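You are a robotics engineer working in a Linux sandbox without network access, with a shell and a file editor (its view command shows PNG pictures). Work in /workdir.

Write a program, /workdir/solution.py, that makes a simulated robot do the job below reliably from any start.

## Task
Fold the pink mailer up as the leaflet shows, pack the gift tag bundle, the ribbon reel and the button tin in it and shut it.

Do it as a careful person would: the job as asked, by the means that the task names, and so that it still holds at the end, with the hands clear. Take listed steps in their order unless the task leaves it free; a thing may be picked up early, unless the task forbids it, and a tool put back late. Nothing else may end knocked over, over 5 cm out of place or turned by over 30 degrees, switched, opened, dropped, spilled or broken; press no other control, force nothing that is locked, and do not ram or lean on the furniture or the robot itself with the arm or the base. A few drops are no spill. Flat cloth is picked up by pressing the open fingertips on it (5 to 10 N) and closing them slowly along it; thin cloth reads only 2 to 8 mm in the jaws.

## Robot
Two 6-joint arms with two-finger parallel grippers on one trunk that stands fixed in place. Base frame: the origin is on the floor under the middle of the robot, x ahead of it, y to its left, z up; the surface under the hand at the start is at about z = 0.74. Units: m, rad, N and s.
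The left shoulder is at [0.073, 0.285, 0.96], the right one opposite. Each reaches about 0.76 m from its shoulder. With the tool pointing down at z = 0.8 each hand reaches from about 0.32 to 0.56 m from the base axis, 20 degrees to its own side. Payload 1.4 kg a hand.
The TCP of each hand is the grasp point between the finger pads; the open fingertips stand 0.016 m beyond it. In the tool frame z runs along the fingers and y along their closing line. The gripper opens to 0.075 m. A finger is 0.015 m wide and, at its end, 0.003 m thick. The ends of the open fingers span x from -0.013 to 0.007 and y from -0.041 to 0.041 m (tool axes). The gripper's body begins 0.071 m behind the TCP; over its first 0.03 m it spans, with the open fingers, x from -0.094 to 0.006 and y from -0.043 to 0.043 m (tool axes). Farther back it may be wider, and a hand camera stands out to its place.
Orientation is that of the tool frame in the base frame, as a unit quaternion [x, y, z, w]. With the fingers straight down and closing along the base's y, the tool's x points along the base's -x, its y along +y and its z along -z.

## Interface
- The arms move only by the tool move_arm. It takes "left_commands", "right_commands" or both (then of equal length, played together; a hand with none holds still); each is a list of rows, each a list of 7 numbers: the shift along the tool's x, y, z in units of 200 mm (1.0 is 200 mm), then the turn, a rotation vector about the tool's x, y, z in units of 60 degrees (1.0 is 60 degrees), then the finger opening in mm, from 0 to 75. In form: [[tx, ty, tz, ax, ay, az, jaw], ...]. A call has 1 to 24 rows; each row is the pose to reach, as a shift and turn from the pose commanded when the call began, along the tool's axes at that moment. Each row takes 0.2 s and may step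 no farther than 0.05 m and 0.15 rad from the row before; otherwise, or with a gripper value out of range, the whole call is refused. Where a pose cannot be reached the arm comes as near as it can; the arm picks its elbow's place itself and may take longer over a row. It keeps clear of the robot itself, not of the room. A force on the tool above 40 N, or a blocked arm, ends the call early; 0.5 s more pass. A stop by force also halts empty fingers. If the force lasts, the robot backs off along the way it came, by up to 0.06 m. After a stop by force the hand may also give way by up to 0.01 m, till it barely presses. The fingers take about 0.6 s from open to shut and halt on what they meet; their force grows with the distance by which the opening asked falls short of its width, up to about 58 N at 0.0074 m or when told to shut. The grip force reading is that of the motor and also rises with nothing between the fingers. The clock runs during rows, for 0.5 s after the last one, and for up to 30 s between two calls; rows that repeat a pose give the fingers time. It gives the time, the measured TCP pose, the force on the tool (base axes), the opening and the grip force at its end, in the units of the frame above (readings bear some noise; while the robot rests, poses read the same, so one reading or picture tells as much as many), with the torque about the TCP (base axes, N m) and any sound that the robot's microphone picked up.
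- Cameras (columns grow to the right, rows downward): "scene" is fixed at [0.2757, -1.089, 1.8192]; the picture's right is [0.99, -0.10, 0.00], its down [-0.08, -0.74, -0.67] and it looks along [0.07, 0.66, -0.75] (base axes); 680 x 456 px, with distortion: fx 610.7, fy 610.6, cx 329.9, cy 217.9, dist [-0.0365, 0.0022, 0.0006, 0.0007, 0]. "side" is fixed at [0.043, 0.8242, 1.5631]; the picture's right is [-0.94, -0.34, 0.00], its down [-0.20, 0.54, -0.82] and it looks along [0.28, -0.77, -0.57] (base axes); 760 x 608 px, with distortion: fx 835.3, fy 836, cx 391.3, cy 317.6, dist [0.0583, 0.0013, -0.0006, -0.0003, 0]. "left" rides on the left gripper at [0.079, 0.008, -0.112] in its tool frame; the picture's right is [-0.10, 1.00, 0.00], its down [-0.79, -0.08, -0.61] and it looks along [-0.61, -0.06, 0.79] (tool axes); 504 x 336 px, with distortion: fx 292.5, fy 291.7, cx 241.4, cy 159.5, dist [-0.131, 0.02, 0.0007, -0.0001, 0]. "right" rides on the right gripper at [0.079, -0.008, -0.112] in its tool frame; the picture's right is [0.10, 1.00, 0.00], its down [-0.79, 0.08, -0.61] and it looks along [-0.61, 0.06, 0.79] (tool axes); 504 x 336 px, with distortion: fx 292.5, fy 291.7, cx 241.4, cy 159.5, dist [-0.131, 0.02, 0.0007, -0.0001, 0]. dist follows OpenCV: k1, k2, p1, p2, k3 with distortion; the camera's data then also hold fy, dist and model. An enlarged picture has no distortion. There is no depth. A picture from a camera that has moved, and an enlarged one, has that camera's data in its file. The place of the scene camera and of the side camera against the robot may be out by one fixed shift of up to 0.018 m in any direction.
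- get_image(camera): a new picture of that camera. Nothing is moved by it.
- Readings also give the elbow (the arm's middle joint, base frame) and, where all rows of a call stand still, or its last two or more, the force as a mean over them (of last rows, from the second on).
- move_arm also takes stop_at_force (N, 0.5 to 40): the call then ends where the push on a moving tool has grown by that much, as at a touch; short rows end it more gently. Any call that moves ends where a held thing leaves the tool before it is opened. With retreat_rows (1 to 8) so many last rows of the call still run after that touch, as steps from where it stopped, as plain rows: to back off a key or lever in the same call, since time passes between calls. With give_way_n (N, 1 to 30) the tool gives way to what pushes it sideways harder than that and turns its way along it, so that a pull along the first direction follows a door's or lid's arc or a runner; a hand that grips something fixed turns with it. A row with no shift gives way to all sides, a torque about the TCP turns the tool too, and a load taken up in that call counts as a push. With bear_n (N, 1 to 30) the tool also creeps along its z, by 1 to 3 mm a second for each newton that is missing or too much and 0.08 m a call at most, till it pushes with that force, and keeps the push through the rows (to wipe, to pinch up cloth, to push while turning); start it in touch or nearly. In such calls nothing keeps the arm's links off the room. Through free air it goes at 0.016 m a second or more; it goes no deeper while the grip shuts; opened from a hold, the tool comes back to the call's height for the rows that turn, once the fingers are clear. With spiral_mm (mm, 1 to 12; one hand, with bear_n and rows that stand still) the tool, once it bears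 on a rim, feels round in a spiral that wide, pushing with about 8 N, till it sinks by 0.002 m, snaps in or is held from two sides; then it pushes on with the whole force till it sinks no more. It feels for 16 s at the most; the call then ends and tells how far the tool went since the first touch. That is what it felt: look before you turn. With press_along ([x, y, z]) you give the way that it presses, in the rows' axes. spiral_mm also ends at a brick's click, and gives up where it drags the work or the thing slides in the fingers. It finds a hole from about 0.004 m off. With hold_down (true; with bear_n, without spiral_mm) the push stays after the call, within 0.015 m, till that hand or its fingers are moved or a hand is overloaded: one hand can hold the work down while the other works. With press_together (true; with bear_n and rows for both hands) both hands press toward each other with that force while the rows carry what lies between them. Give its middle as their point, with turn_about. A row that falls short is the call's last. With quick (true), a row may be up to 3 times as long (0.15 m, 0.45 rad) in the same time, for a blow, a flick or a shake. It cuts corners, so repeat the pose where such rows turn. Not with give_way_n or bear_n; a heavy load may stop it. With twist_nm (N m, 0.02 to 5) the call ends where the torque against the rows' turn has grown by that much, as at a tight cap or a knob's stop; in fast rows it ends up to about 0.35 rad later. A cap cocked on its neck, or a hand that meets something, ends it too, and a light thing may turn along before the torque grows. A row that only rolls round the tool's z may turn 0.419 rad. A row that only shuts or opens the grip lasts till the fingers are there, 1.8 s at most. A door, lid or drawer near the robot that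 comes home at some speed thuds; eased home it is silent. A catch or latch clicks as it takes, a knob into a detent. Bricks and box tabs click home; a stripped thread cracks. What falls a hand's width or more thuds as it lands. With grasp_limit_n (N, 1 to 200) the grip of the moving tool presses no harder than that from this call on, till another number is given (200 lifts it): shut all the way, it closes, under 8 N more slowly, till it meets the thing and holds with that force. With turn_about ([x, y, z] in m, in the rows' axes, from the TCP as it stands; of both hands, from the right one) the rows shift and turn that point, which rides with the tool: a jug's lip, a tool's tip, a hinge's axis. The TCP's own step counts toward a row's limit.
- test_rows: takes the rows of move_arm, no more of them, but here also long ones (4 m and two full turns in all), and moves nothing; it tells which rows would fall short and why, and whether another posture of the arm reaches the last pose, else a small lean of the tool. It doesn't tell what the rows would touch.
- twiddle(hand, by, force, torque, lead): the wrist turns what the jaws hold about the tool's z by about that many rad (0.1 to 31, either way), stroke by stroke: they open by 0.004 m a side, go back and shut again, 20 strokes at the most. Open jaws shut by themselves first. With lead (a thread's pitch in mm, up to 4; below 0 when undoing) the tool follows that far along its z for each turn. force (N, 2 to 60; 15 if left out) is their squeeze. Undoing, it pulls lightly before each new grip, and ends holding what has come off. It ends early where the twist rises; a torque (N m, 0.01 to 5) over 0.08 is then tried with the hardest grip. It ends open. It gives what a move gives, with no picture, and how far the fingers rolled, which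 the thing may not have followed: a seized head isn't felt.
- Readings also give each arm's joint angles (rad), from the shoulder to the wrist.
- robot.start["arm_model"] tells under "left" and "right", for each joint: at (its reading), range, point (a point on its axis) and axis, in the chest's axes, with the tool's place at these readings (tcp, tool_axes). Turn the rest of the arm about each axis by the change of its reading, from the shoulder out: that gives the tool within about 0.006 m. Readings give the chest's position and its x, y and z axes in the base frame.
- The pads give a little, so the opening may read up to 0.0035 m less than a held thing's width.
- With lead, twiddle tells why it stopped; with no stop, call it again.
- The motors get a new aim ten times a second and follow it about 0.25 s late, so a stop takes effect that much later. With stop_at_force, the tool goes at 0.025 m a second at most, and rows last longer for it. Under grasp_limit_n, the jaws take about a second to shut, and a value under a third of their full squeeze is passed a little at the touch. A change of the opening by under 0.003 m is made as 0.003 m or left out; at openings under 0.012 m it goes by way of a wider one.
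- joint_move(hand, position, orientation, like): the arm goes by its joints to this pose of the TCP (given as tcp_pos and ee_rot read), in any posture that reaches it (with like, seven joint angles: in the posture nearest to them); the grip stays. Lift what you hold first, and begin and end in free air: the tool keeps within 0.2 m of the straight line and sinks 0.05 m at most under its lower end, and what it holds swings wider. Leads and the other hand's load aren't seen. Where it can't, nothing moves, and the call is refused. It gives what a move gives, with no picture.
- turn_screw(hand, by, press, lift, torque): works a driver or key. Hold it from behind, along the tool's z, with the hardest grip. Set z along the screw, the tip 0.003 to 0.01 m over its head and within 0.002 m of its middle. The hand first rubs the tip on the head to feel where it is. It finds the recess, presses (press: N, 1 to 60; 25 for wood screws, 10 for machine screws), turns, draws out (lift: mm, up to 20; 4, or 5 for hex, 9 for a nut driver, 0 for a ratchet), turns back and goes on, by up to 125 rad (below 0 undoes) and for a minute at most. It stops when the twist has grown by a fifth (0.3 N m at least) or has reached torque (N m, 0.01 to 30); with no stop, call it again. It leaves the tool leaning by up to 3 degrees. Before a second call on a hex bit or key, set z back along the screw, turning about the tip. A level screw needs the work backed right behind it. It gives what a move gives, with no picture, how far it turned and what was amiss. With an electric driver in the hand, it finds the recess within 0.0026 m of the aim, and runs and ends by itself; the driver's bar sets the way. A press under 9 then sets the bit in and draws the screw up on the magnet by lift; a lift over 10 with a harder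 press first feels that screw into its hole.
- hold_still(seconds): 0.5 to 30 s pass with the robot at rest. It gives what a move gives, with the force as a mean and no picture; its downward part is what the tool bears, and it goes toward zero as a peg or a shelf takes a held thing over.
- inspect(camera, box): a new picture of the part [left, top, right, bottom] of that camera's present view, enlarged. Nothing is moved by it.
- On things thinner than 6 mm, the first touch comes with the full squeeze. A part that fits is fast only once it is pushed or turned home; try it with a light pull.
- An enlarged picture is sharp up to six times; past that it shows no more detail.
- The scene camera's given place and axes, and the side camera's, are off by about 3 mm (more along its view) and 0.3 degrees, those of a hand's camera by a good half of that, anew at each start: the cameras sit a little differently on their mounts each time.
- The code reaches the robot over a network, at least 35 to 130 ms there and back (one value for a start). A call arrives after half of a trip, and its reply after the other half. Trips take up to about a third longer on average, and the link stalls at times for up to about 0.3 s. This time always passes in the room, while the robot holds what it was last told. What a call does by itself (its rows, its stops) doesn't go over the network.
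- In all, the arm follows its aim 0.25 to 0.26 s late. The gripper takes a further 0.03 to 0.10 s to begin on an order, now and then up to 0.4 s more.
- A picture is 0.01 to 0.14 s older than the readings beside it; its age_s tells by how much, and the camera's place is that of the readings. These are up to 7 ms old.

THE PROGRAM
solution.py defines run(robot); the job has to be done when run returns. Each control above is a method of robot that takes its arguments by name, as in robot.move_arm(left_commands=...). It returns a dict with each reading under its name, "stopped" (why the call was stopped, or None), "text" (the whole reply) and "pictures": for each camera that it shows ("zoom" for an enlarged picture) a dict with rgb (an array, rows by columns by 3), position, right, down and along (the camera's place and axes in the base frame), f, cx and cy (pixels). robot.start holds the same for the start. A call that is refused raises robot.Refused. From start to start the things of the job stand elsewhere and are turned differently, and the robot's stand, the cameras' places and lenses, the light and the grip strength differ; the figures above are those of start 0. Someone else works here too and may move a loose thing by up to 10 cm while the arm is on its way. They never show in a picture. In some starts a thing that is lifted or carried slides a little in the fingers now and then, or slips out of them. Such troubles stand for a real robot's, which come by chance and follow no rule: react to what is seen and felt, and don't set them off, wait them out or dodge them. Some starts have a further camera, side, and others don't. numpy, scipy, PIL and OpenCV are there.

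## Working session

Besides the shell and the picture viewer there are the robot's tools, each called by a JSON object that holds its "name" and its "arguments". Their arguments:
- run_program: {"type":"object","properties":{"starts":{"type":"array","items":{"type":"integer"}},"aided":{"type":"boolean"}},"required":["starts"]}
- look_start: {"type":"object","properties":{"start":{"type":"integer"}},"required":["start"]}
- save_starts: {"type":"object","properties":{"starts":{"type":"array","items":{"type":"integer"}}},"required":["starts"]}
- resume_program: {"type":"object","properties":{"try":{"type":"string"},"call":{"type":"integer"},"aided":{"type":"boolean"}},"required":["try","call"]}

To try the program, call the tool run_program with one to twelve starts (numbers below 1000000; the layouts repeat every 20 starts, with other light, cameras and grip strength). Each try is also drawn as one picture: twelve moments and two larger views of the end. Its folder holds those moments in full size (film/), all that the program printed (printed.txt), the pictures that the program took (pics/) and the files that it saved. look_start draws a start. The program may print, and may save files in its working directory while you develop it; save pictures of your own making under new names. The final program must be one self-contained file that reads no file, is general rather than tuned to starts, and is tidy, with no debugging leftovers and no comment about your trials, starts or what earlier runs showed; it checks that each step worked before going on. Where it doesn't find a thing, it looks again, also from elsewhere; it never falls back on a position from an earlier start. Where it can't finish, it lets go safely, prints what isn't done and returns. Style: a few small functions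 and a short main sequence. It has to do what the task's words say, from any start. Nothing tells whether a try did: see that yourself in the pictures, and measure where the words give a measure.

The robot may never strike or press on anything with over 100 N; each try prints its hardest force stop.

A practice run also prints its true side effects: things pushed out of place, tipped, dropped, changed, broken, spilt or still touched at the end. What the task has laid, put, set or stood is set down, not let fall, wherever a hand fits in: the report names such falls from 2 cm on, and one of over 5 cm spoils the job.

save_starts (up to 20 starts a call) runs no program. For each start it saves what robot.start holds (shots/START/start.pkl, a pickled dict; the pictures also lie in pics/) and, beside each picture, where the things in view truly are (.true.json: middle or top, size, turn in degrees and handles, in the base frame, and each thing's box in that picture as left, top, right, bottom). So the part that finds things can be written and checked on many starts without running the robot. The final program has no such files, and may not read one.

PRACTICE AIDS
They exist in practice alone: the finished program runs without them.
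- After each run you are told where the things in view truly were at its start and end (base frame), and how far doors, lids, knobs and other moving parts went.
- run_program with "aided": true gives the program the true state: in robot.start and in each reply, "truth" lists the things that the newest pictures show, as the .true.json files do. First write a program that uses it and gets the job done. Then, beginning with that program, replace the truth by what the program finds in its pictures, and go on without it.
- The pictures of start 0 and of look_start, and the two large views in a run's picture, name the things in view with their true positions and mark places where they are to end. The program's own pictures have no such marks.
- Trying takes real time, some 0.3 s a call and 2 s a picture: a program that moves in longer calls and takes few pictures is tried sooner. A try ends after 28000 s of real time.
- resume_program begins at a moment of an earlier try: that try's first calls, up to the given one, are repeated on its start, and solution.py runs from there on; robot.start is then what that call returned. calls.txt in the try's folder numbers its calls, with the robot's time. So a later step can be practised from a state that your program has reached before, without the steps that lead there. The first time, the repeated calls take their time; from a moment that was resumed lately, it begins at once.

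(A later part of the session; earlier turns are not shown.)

```bash
cd /workdir; ls; ls dev; wc -l dev/*.py
```

```text
ck
dev
pics
runs
shots
solution.py
start0
v
box.py
cal.py
core.py
dbg.py
dry.py
dryall.sh
ed.py
geo.py
items.py
job.py
last.py
lay.py
lib0.py
main.py
mk.sh
mont.py
off.py
old
plot.py
pr.sh
vis.py
vis0.py
x1.py
x2.py
    31 dev/box.py
   135 dev/cal.py
   310 dev/core.py
   143 dev/dbg.py
    74 dev/dry.py
     7 dev/ed.py
    89 dev/geo.py
    81 dev/items.py
   533 dev/job.py
     8 dev/last.py
     8 dev/lay.py
    79 dev/lib0.py
   188 dev/main.py
    14 dev/mont.py
    15 dev/off.py
    14 dev/plot.py
   206 dev/vis.py
    48 dev/vis0.py
     2 dev/x1.py
    16 dev/x2.py
  2001 total
```

```bash
cd /workdir; cat dev/core.py dev/box.py
```

```text
import re
from contextlib import suppress
import numpy as np
import cv2
from scipy.optimize import least_squares

X, Y, Z = np.eye(3)
SIDES = ('left', 'right')
DOWN = np.diag([-1., 1, -1])


def unit(v):
    v = np.asarray(v, float)
    return v / np.linalg.norm(v)


def expm(v):
    return cv2.Rodrigues(np.asarray(v, float))[0]


def logm(R):
    return cv2.Rodrigues(np.ascontiguousarray(R[:3, :3]))[0].ravel()


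def rot(axis, deg):
    return expm(unit(axis) * np.radians(deg))


def pose(p=(0, 0, 0), R=np.eye(3)):
    T = np.eye(4)
    T[:3, :3], T[:3, 3] = R, p
    return T


def inv(T):
    return pose(-T[:3, :3].T @ T[:3, 3], T[:3, :3].T)


def app(T, p):
    return np.asarray(p, float) @ T[:3, :3].T + T[:3, 3]


def about(point, R):
    return pose(point - R @ point, R)


def nudge(x, centre=np.zeros(3)):
    return pose(x[:3]) @ about(centre, expm(x[3:6]))


def blend(A, B, s):
    return pose(A[:3, 3] + s * (B[:3, 3] - A[:3, 3]), A[:3, :3] @ expm(s * logm(inv(A) @ B)))


def gap(A, B):
    return np.linalg.norm(B[:3, 3] - A[:3, 3]), np.linalg.norm(logm(inv(A) @ B))


def heading(T):
    return np.degrees(logm(T)[2])


def spread(poses, step, turn):
    """Places along a list of poses, counted in poses, that lie at most a step and a turn apart."""
    counts = [max(1, int(np.ceil(max(np.divide(gap(A, B), (step, turn))) - 1e-6))) for A, B in zip(poses, poses[1:])]
    return np.concatenate([i + np.arange(1, n + 1) / n for i, n in enumerate(counts)])


def between(poses, s):
    i = min(int(s), len(poses) - 2)
    return blend(poses[i], poses[i + 1], s - i)


def divide(A, targets, step, turn):
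    return [between([A] + targets, s) for s in spread([A] + targets, step, turn)]


def quat_matrix(q):
    q = unit(q)
    return expm(unit(q[:3]) * 2 * np.arccos(np.clip(q[3], -1, 1)))


class Failed(Exception):
    pass


class Halted(Failed):
    pass


JOINTS = [0, 1, 3, 4, 5, 6]
STIFF = np.array([80., 80, 80, 10, 10, 10])
FLEX = np.array([0, 0.04, 0.06, 0.12, 0.12, 0])
BORNE = np.triu(np.ones((4, 4)))[[0, 0, 1, 2, 3, 3]] * [14.4, 9.6, 4.6, 9.3]
TIP = pose([0, 0, 0.016])
MARGIN = np.array([0.08, 0.08, 0.08, 0.15, 0.1, 0.1])


class Arm:
    load = np.zeros(6)

    def __init__(self, start, side):
        m = start['arm_model'][side]
        chest = np.array(start['chest position'])
        self.side, self.tag, self.sign = side, side[0].upper(), 1 if side == 'left' else -1
        self.rest = np.radians([-10 * self.sign, 50, 90, 40, 90, 0])
        self.zero = np.array(m['at'])[JOINTS]
        self.range = np.array(m['range'])[JOINTS]
        self.points = np.array(m['point'])[JOINTS] + chest
        self.axes = np.array([unit(m['axis'][j]) for j in JOINTS])
        self.home = pose(np.array(m['tcp']) + chest, expm(logm(np.array(m['tool_axes']).T)))
        self.offset, self.seat = np.zeros(6), np.zeros(3)
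        self.mount = np.eye(4)
        self.trim = np.zeros((2, 6))
        self.jaw = 1000 * start[side + '_finger_gap']
        self.update(start)
        self.cmd, self.qc = self.read.copy(), self.q.copy()
        self.goal = self.tip()

    def update(self, reply):
        s = self.side
        self.read = pose(reply[s + '_tcp_pos'], quat_matrix(reply[s + '_ee_rot']))
        self.q = np.array(reply[s + '_joint angles'])[JOINTS]
        self.q = (self.q + self.ik(self.read, self.q, limits=False)[0]) / 2
        self.force = np.array(reply[s + '_contact_force'])
        self.width = 1000 * reply[s + '_finger_gap']

    def row(self, T, jaw):
        D = inv(self.cmd) @ T
        return [float(x) for x in (*D[:3, 3] / 0.2, *logm(D) / np.radians(60), np.clip(jaw, 0, 75))]

    def chain(self, q):
        T, P, A = np.eye(4), [], []
        for p, a, d in zip(self.points, self.axes, q - self.zero):
            P.append(app(T, p))
            A.append(T[:3, :3] @ a)
            T = T @ about(p, expm(a * d))
        return T @ self.home, np.array(P), np.array(A)

    def fk(self, q):
        return self.chain(q)[0]

    def ik(self, T, q, limits=True, tool=np.eye(4), offset=0):
        """Joint angles for a pose; at a joint's end the place is kept and the turn gives."""
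        w = np.array([1, 1, 1, .03, .03, .03])
        lo, hi = self.range[:, 0] + MARGIN, self.range[:, 1] - MARGIN
        for _ in range(50):
            C, P, A = self.chain(q + offset)
            C = C @ tool
            e = np.r_[T[:3, 3] - C[:3, 3], logm(T[:3, :3] @ C[:3, :3].T)] * w
            J = np.vstack([np.cross(A, C[:3, 3] - P).T, A.T]) * w[:, None]
            d = np.linalg.solve(J.T @ J + 5e-6 * np.eye(6), J.T @ e)
            if limits:
                J[:, ((q <= lo) & (d < 0)) | ((q >= hi) & (d > 0))] = 0
                d = np.linalg.solve(J.T @ J + 5e-6 * np.eye(6), J.T @ e)
            if np.abs(d).max() < 2e-4:
                break
            q = q + d * min(1, 0.3 / np.abs(d).max())
            if limits:
                q = np.clip(q, lo, hi)
        return q, (np.linalg.norm(e[:3]), np.linalg.norm(e[3:]) / w[3])

    def weight(self, q):
        """The moment of the arm's own weight on each joint."""
        T, P, A = self.chain(q)
        places = np.array([(P[1] + P[2]) / 2, (P[2] + P[3]) / 2, (P[3] + P[4]) / 2, app(T, [-.044, 0, -.11])])
        d = places - P[:, None]
        return ((A[:, 1:2] * d[..., 0] - A[:, :1] * d[..., 1]) * BORNE).sum(1)

    def bend(self, q):
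        return self.offset + FLEX * self.weight(q) / STIFF

    def true(self, q):
        return pose(self.seat) @ self.fk(q + self.bend(q))

    def tip(self, q=None):
        return self.true(self.q if q is None else q) @ TIP

    def solve(self, T, q=None):
        q = self.q if q is None else q
        for _ in range(2):
            q, error = self.ik(pose(-self.seat) @ T, q, tool=TIP, offset=self.bend(q))
        return q, error

    def lag(self, q):
        """How far each joint trails its command, going down and going up; friction grows with the weight borne."""
        width = np.array([0.38, 0.43, 0.4, 1.45, 1.2, 1.05]) + 0.125 * np.abs(self.weight(q)) * [0, 1, 1, 0, 0, 0]
        return np.radians(np.array([-width, width]) + [0, -0.12, -0.14, 0, 0, 0]) + self.trim

    def plan(self, path, push):
        """Joint commands that carry the fingertip along path despite the joints' friction."""
        out, q, at = [], self.q, self.q.copy()
        for T, F in zip(path, push):
            q, e = self.solve(T, q)
            if e[0] > 0.004 or e[1] > 0.6:
                raise Halted('the %s hand cannot reach %s' % (self.side, T[:3, 3].round(3)))
            s = np.clip((q - at) / np.radians(0.35), -1, 1)
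            _, P, A = self.chain(q)
            load = (np.cross(A, T[:3, 3] - self.seat - P) @ F[:3] + A @ F[3:]) / STIFF * 1.12
            lag = self.lag(q)
            at = np.where(np.abs(s) == 1, q, at)
            out.append(q + lag.mean(0) + s * (lag[1] - lag[0]) / 2 + load)
        self.want, self.way, self.load = q, s, F
        return out


class Rig:
    def __init__(self, robot):
        self.robot = robot
        self.arms = [Arm(robot.start, s) for s in SIDES]
        self.clicks = 0

    def play(self, commands, jaws={}, carry=False, **options):
        """Sends joint commands {arm: [q, ...]} of equal length as rows. False: a touch or a slip ended it early."""
        arms = list(commands)
        todo = [{a: (a.fk(q[i]), jaws[a][i] if a in jaws else a.jaw) for a, q in commands.items()} for i in range(len(commands[arms[0]]))]
        while todo:
            rows, last = [], {a: a.cmd for a in arms}
            for i, aim in enumerate(todo):
                k = max(int(max(np.divide(gap(last[a], aim[a][0]), (0.049, 0.147)))) + 1 for a in arms)
                if len(rows) + k > 24:
                    break
                rows += [(i, {a: (blend(last[a], aim[a][0], (j + 1) / k), aim[a][1]) for a in arms}) for j in range(k)]
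                last = {a: aim[a][0] for a in arms}
            reply = self.robot.move_arm(**{a.side + '_commands': [a.row(*r[a]) for _, r in rows] for a in arms}, **options)
            for a in self.arms:
                a.update(reply)
            self.clicks += 'click' in str(reply.get('heard'))
            stop = reply['stopped'] or next((k for k in reply if 'out of reach' in k), None)
            done = min(int(re.search(r'row (\d+)', stop + ' row 99')[1]), len(rows)) if stop else len(rows)
            for a in arms:
                a.cmd, a.jaw = rows[done - 1][1][a]
                a.qc = commands[a][-1]
            todo = todo[rows[done - 1][0] + 1:]
            if stop:
                for a in arms:
                    a.cmd, a.qc = a.read.copy(), a.q.copy()
                if carry or 'left the tool' not in stop:
                    for a in arms:
                        a.goal, a.load = a.tip(), np.zeros(6)
                    if 'stop_at_force' in options or 'left the tool' in stop:
                        return False
                    raise Halted('a move was cut short')
                if not todo:
                    return self.play({a: q[-1:] for a, q in commands.items()}, **options)
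        for a in arms:
            a.qc = commands[a][-1]
        return True

    def move(self, paths, step=0.035, turn=0.12, jaw={}, push={}, free=False, wait=0, **options):
        """Carries each arm's fingertip through its poses; jaw is an opening or one per pose, push a force on the work."""
        paths = {a: [a.goal] + (p if isinstance(p, list) else [p]) for a, p in paths.items()}
        places = {a: spread(p, step, turn) for a, p in paths.items()}
        n = max(map(len, places.values()))
        before, commands, jaws = {a: a.q for a in paths}, {}, {}
        for a, p in paths.items():
            s = np.interp(np.linspace(0, 1, n + 1)[1:], np.linspace(0, 1, len(places[a]) + 1), np.r_[0, places[a]])
            dense = [between(p, x) for x in s]
            loads = [a.load] + (push[a] if isinstance(push.get(a), list) else [push.get(a, np.zeros(6))] * (len(p) - 1))
            loads = np.array([np.r_[F, np.zeros(6 - len(F))] for F in loads])
            commands[a] = a.plan(dense, np.array([np.interp(s, range(len(p)), F) for F in loads.T]).T)
            j = jaw.get(a, a.jaw)
            jaws[a] = list(np.interp(s, range(len(p)), [a.jaw, *j])) if np.ndim(j) else [j] * n
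            commands[a] += commands[a][-1:] * wait
            jaws[a] += jaws[a][-1:] * wait
        for a, p in paths.items():
            a.goal = p[-1]
        ok = self.play(commands, jaws, **options)
        if ok and free:
            for a in paths:
                for j in np.flatnonzero((np.abs(a.way) == 1) & ((a.q - before[a]) * a.way > np.radians(0.3))):
                    k = int(a.way[j] > 0)
                    a.trim[k, j] += 0.15 * np.clip(a.qc[j] - a.q[j] - a.lag(a.q)[k, j], -0.01, 0.01)
        return ok

    def jaws(self, arm, opening, rows=2, **options):
        """Opens or shuts a hand where it stands."""
        self.play({arm: [arm.qc] * rows}, {arm: [opening] * rows}, **options)

    def settle(self, arms, tol=0.0015, tries=3):
        for _ in range(tries):
            off = [a for a in arms if gap(a.tip(), a.goal)[0] > tol]
            if not off:
                return
            commands = {}
            for a in off:
                T, P, A = a.chain(a.q + a.offset)
                p = a.tip()[:3, 3]
                J = np.cross(A, p - a.seat - P).T
                held, lag = a.qc - a.q, a.lag(a.q)
                e = a.solve(a.goal)[0] - a.q
                w = np.where(np.abs(e) > np.radians(0.2), 1, 0.05) * np.array([1, .6, .6, 1.5, 2, 0])
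                e = w * np.linalg.solve(J @ (J * w).T + 1e-4 * np.eye(3), a.goal[:3, 3] - p).dot(J)
                e *= min(1, 0.025 / np.abs(e).max())
                s = np.sign(e) * (np.abs(e) > np.radians(0.08))
                lead = np.where(s > 0, np.maximum(lag[1], held), np.minimum(lag[0], held))
                aim = np.where(s != 0, a.q + 0.75 * e + lead, a.q + 0.7 * held)
                commands[a] = [aim - 0.25 * s * np.abs(lead - held), aim]
            self.play(commands)


def project(cam, P):
    V = (np.asarray(P, float) - cam['position']) @ np.array([cam['right'], cam['down'], cam['along']]).T
    x, y = V[..., 0] / V[..., 2], V[..., 1] / V[..., 2]
    if 'dist' in cam:
        k1, k2, p1, p2, k3 = cam['dist']
        r = x * x + y * y
        g = 1 + k1 * r + k2 * r * r + k3 * r ** 3
        x, y = x * g + 2 * p1 * x * y + p2 * (r + 2 * x * x), y * g + p1 * (r + 2 * y * y) + 2 * p2 * x * y
    return np.stack([cam['f'] * x + cam['cx'], cam.get('fy', cam['f']) * y + cam['cy']], -1)


def mirrored(half):
    return half + [(u, -v) for u, v in half[::-1]]


CARD = 0.003
PANELS = {
    'base': (None, (51.3, 0), (-1, 0), mirrored([(-51.3, 93.2), (51.3, 93.2)])),
    'front': ('base', (-51.3, 0), (-1, 0), mirrored([(-94.2, 0), (-95.6, 5.3), (-99.4, 9.1), (-104.7, 10.5), (-104.7, 91), (-51.3, 91)])[:-1]),
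    'back': ('base', (51.3, 0), (1, 0), mirrored([(51.3, 91), (104.7, 91)])),
    'lid': ('back', (104.7, 0), (1, 0), mirrored([(104.7, 83), (205, 83)])),
    'flap': ('lid', (204, 0), (1, 0), mirrored([(204, 78), (230, 78), (241, 75), (249, 67), (252, 56)]))}
for tag, s in (('L', 1), ('R', -1)):
    ear = [(102.2, 90), (100.5, 112.7), (86, 138), (57.3, 138), (54.3, 134.3), (54.3, 90)]
    for name, parent, hinge, outline in (
            ('front ear', 'front', 90, [(-u, v) for u, v in ear]),
            ('back ear', 'back', 90, ear),
            ('outer', 'base', 93.2, [(-53.2, 93.2), (-53.2, 146.3), (53.2, 146.3), (53.2, 93.2)]),
            ('top', 'outer' + tag, 146.3, [(-49, 146.3), (-49, 153.3), (49, 153.3), (49, 146.3)]),
            ('inner', 'top' + tag, 153.3, [(-49, 153.3), (-46, 204.7), (46, 204.7), (49, 153.3)]),
            ('wing', 'lid', 82, [(108.7, 82), (111, 94.3), (119, 105), (133.8, 116.5), (150, 125.8), (183.5, 125.8), (198, 82)])):
        PANELS[name + tag] = (parent, (0, s * hinge), (0, s), [(u, s * v) for u, v in outline])


def frames(angles):
    """Where each panel lies in the mailer's frame for these hinge angles (degrees); the base's own is its tilt off the table."""
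    F = {}
    for name, (parent, hinge, out, _) in PANELS.items():
        F[name] = F.get(parent, np.eye(4)) @ about(np.r_[hinge, 1.5] / 1000, rot(np.cross([*out, 0], Z), angles.get(name, 0)))
    return F
```

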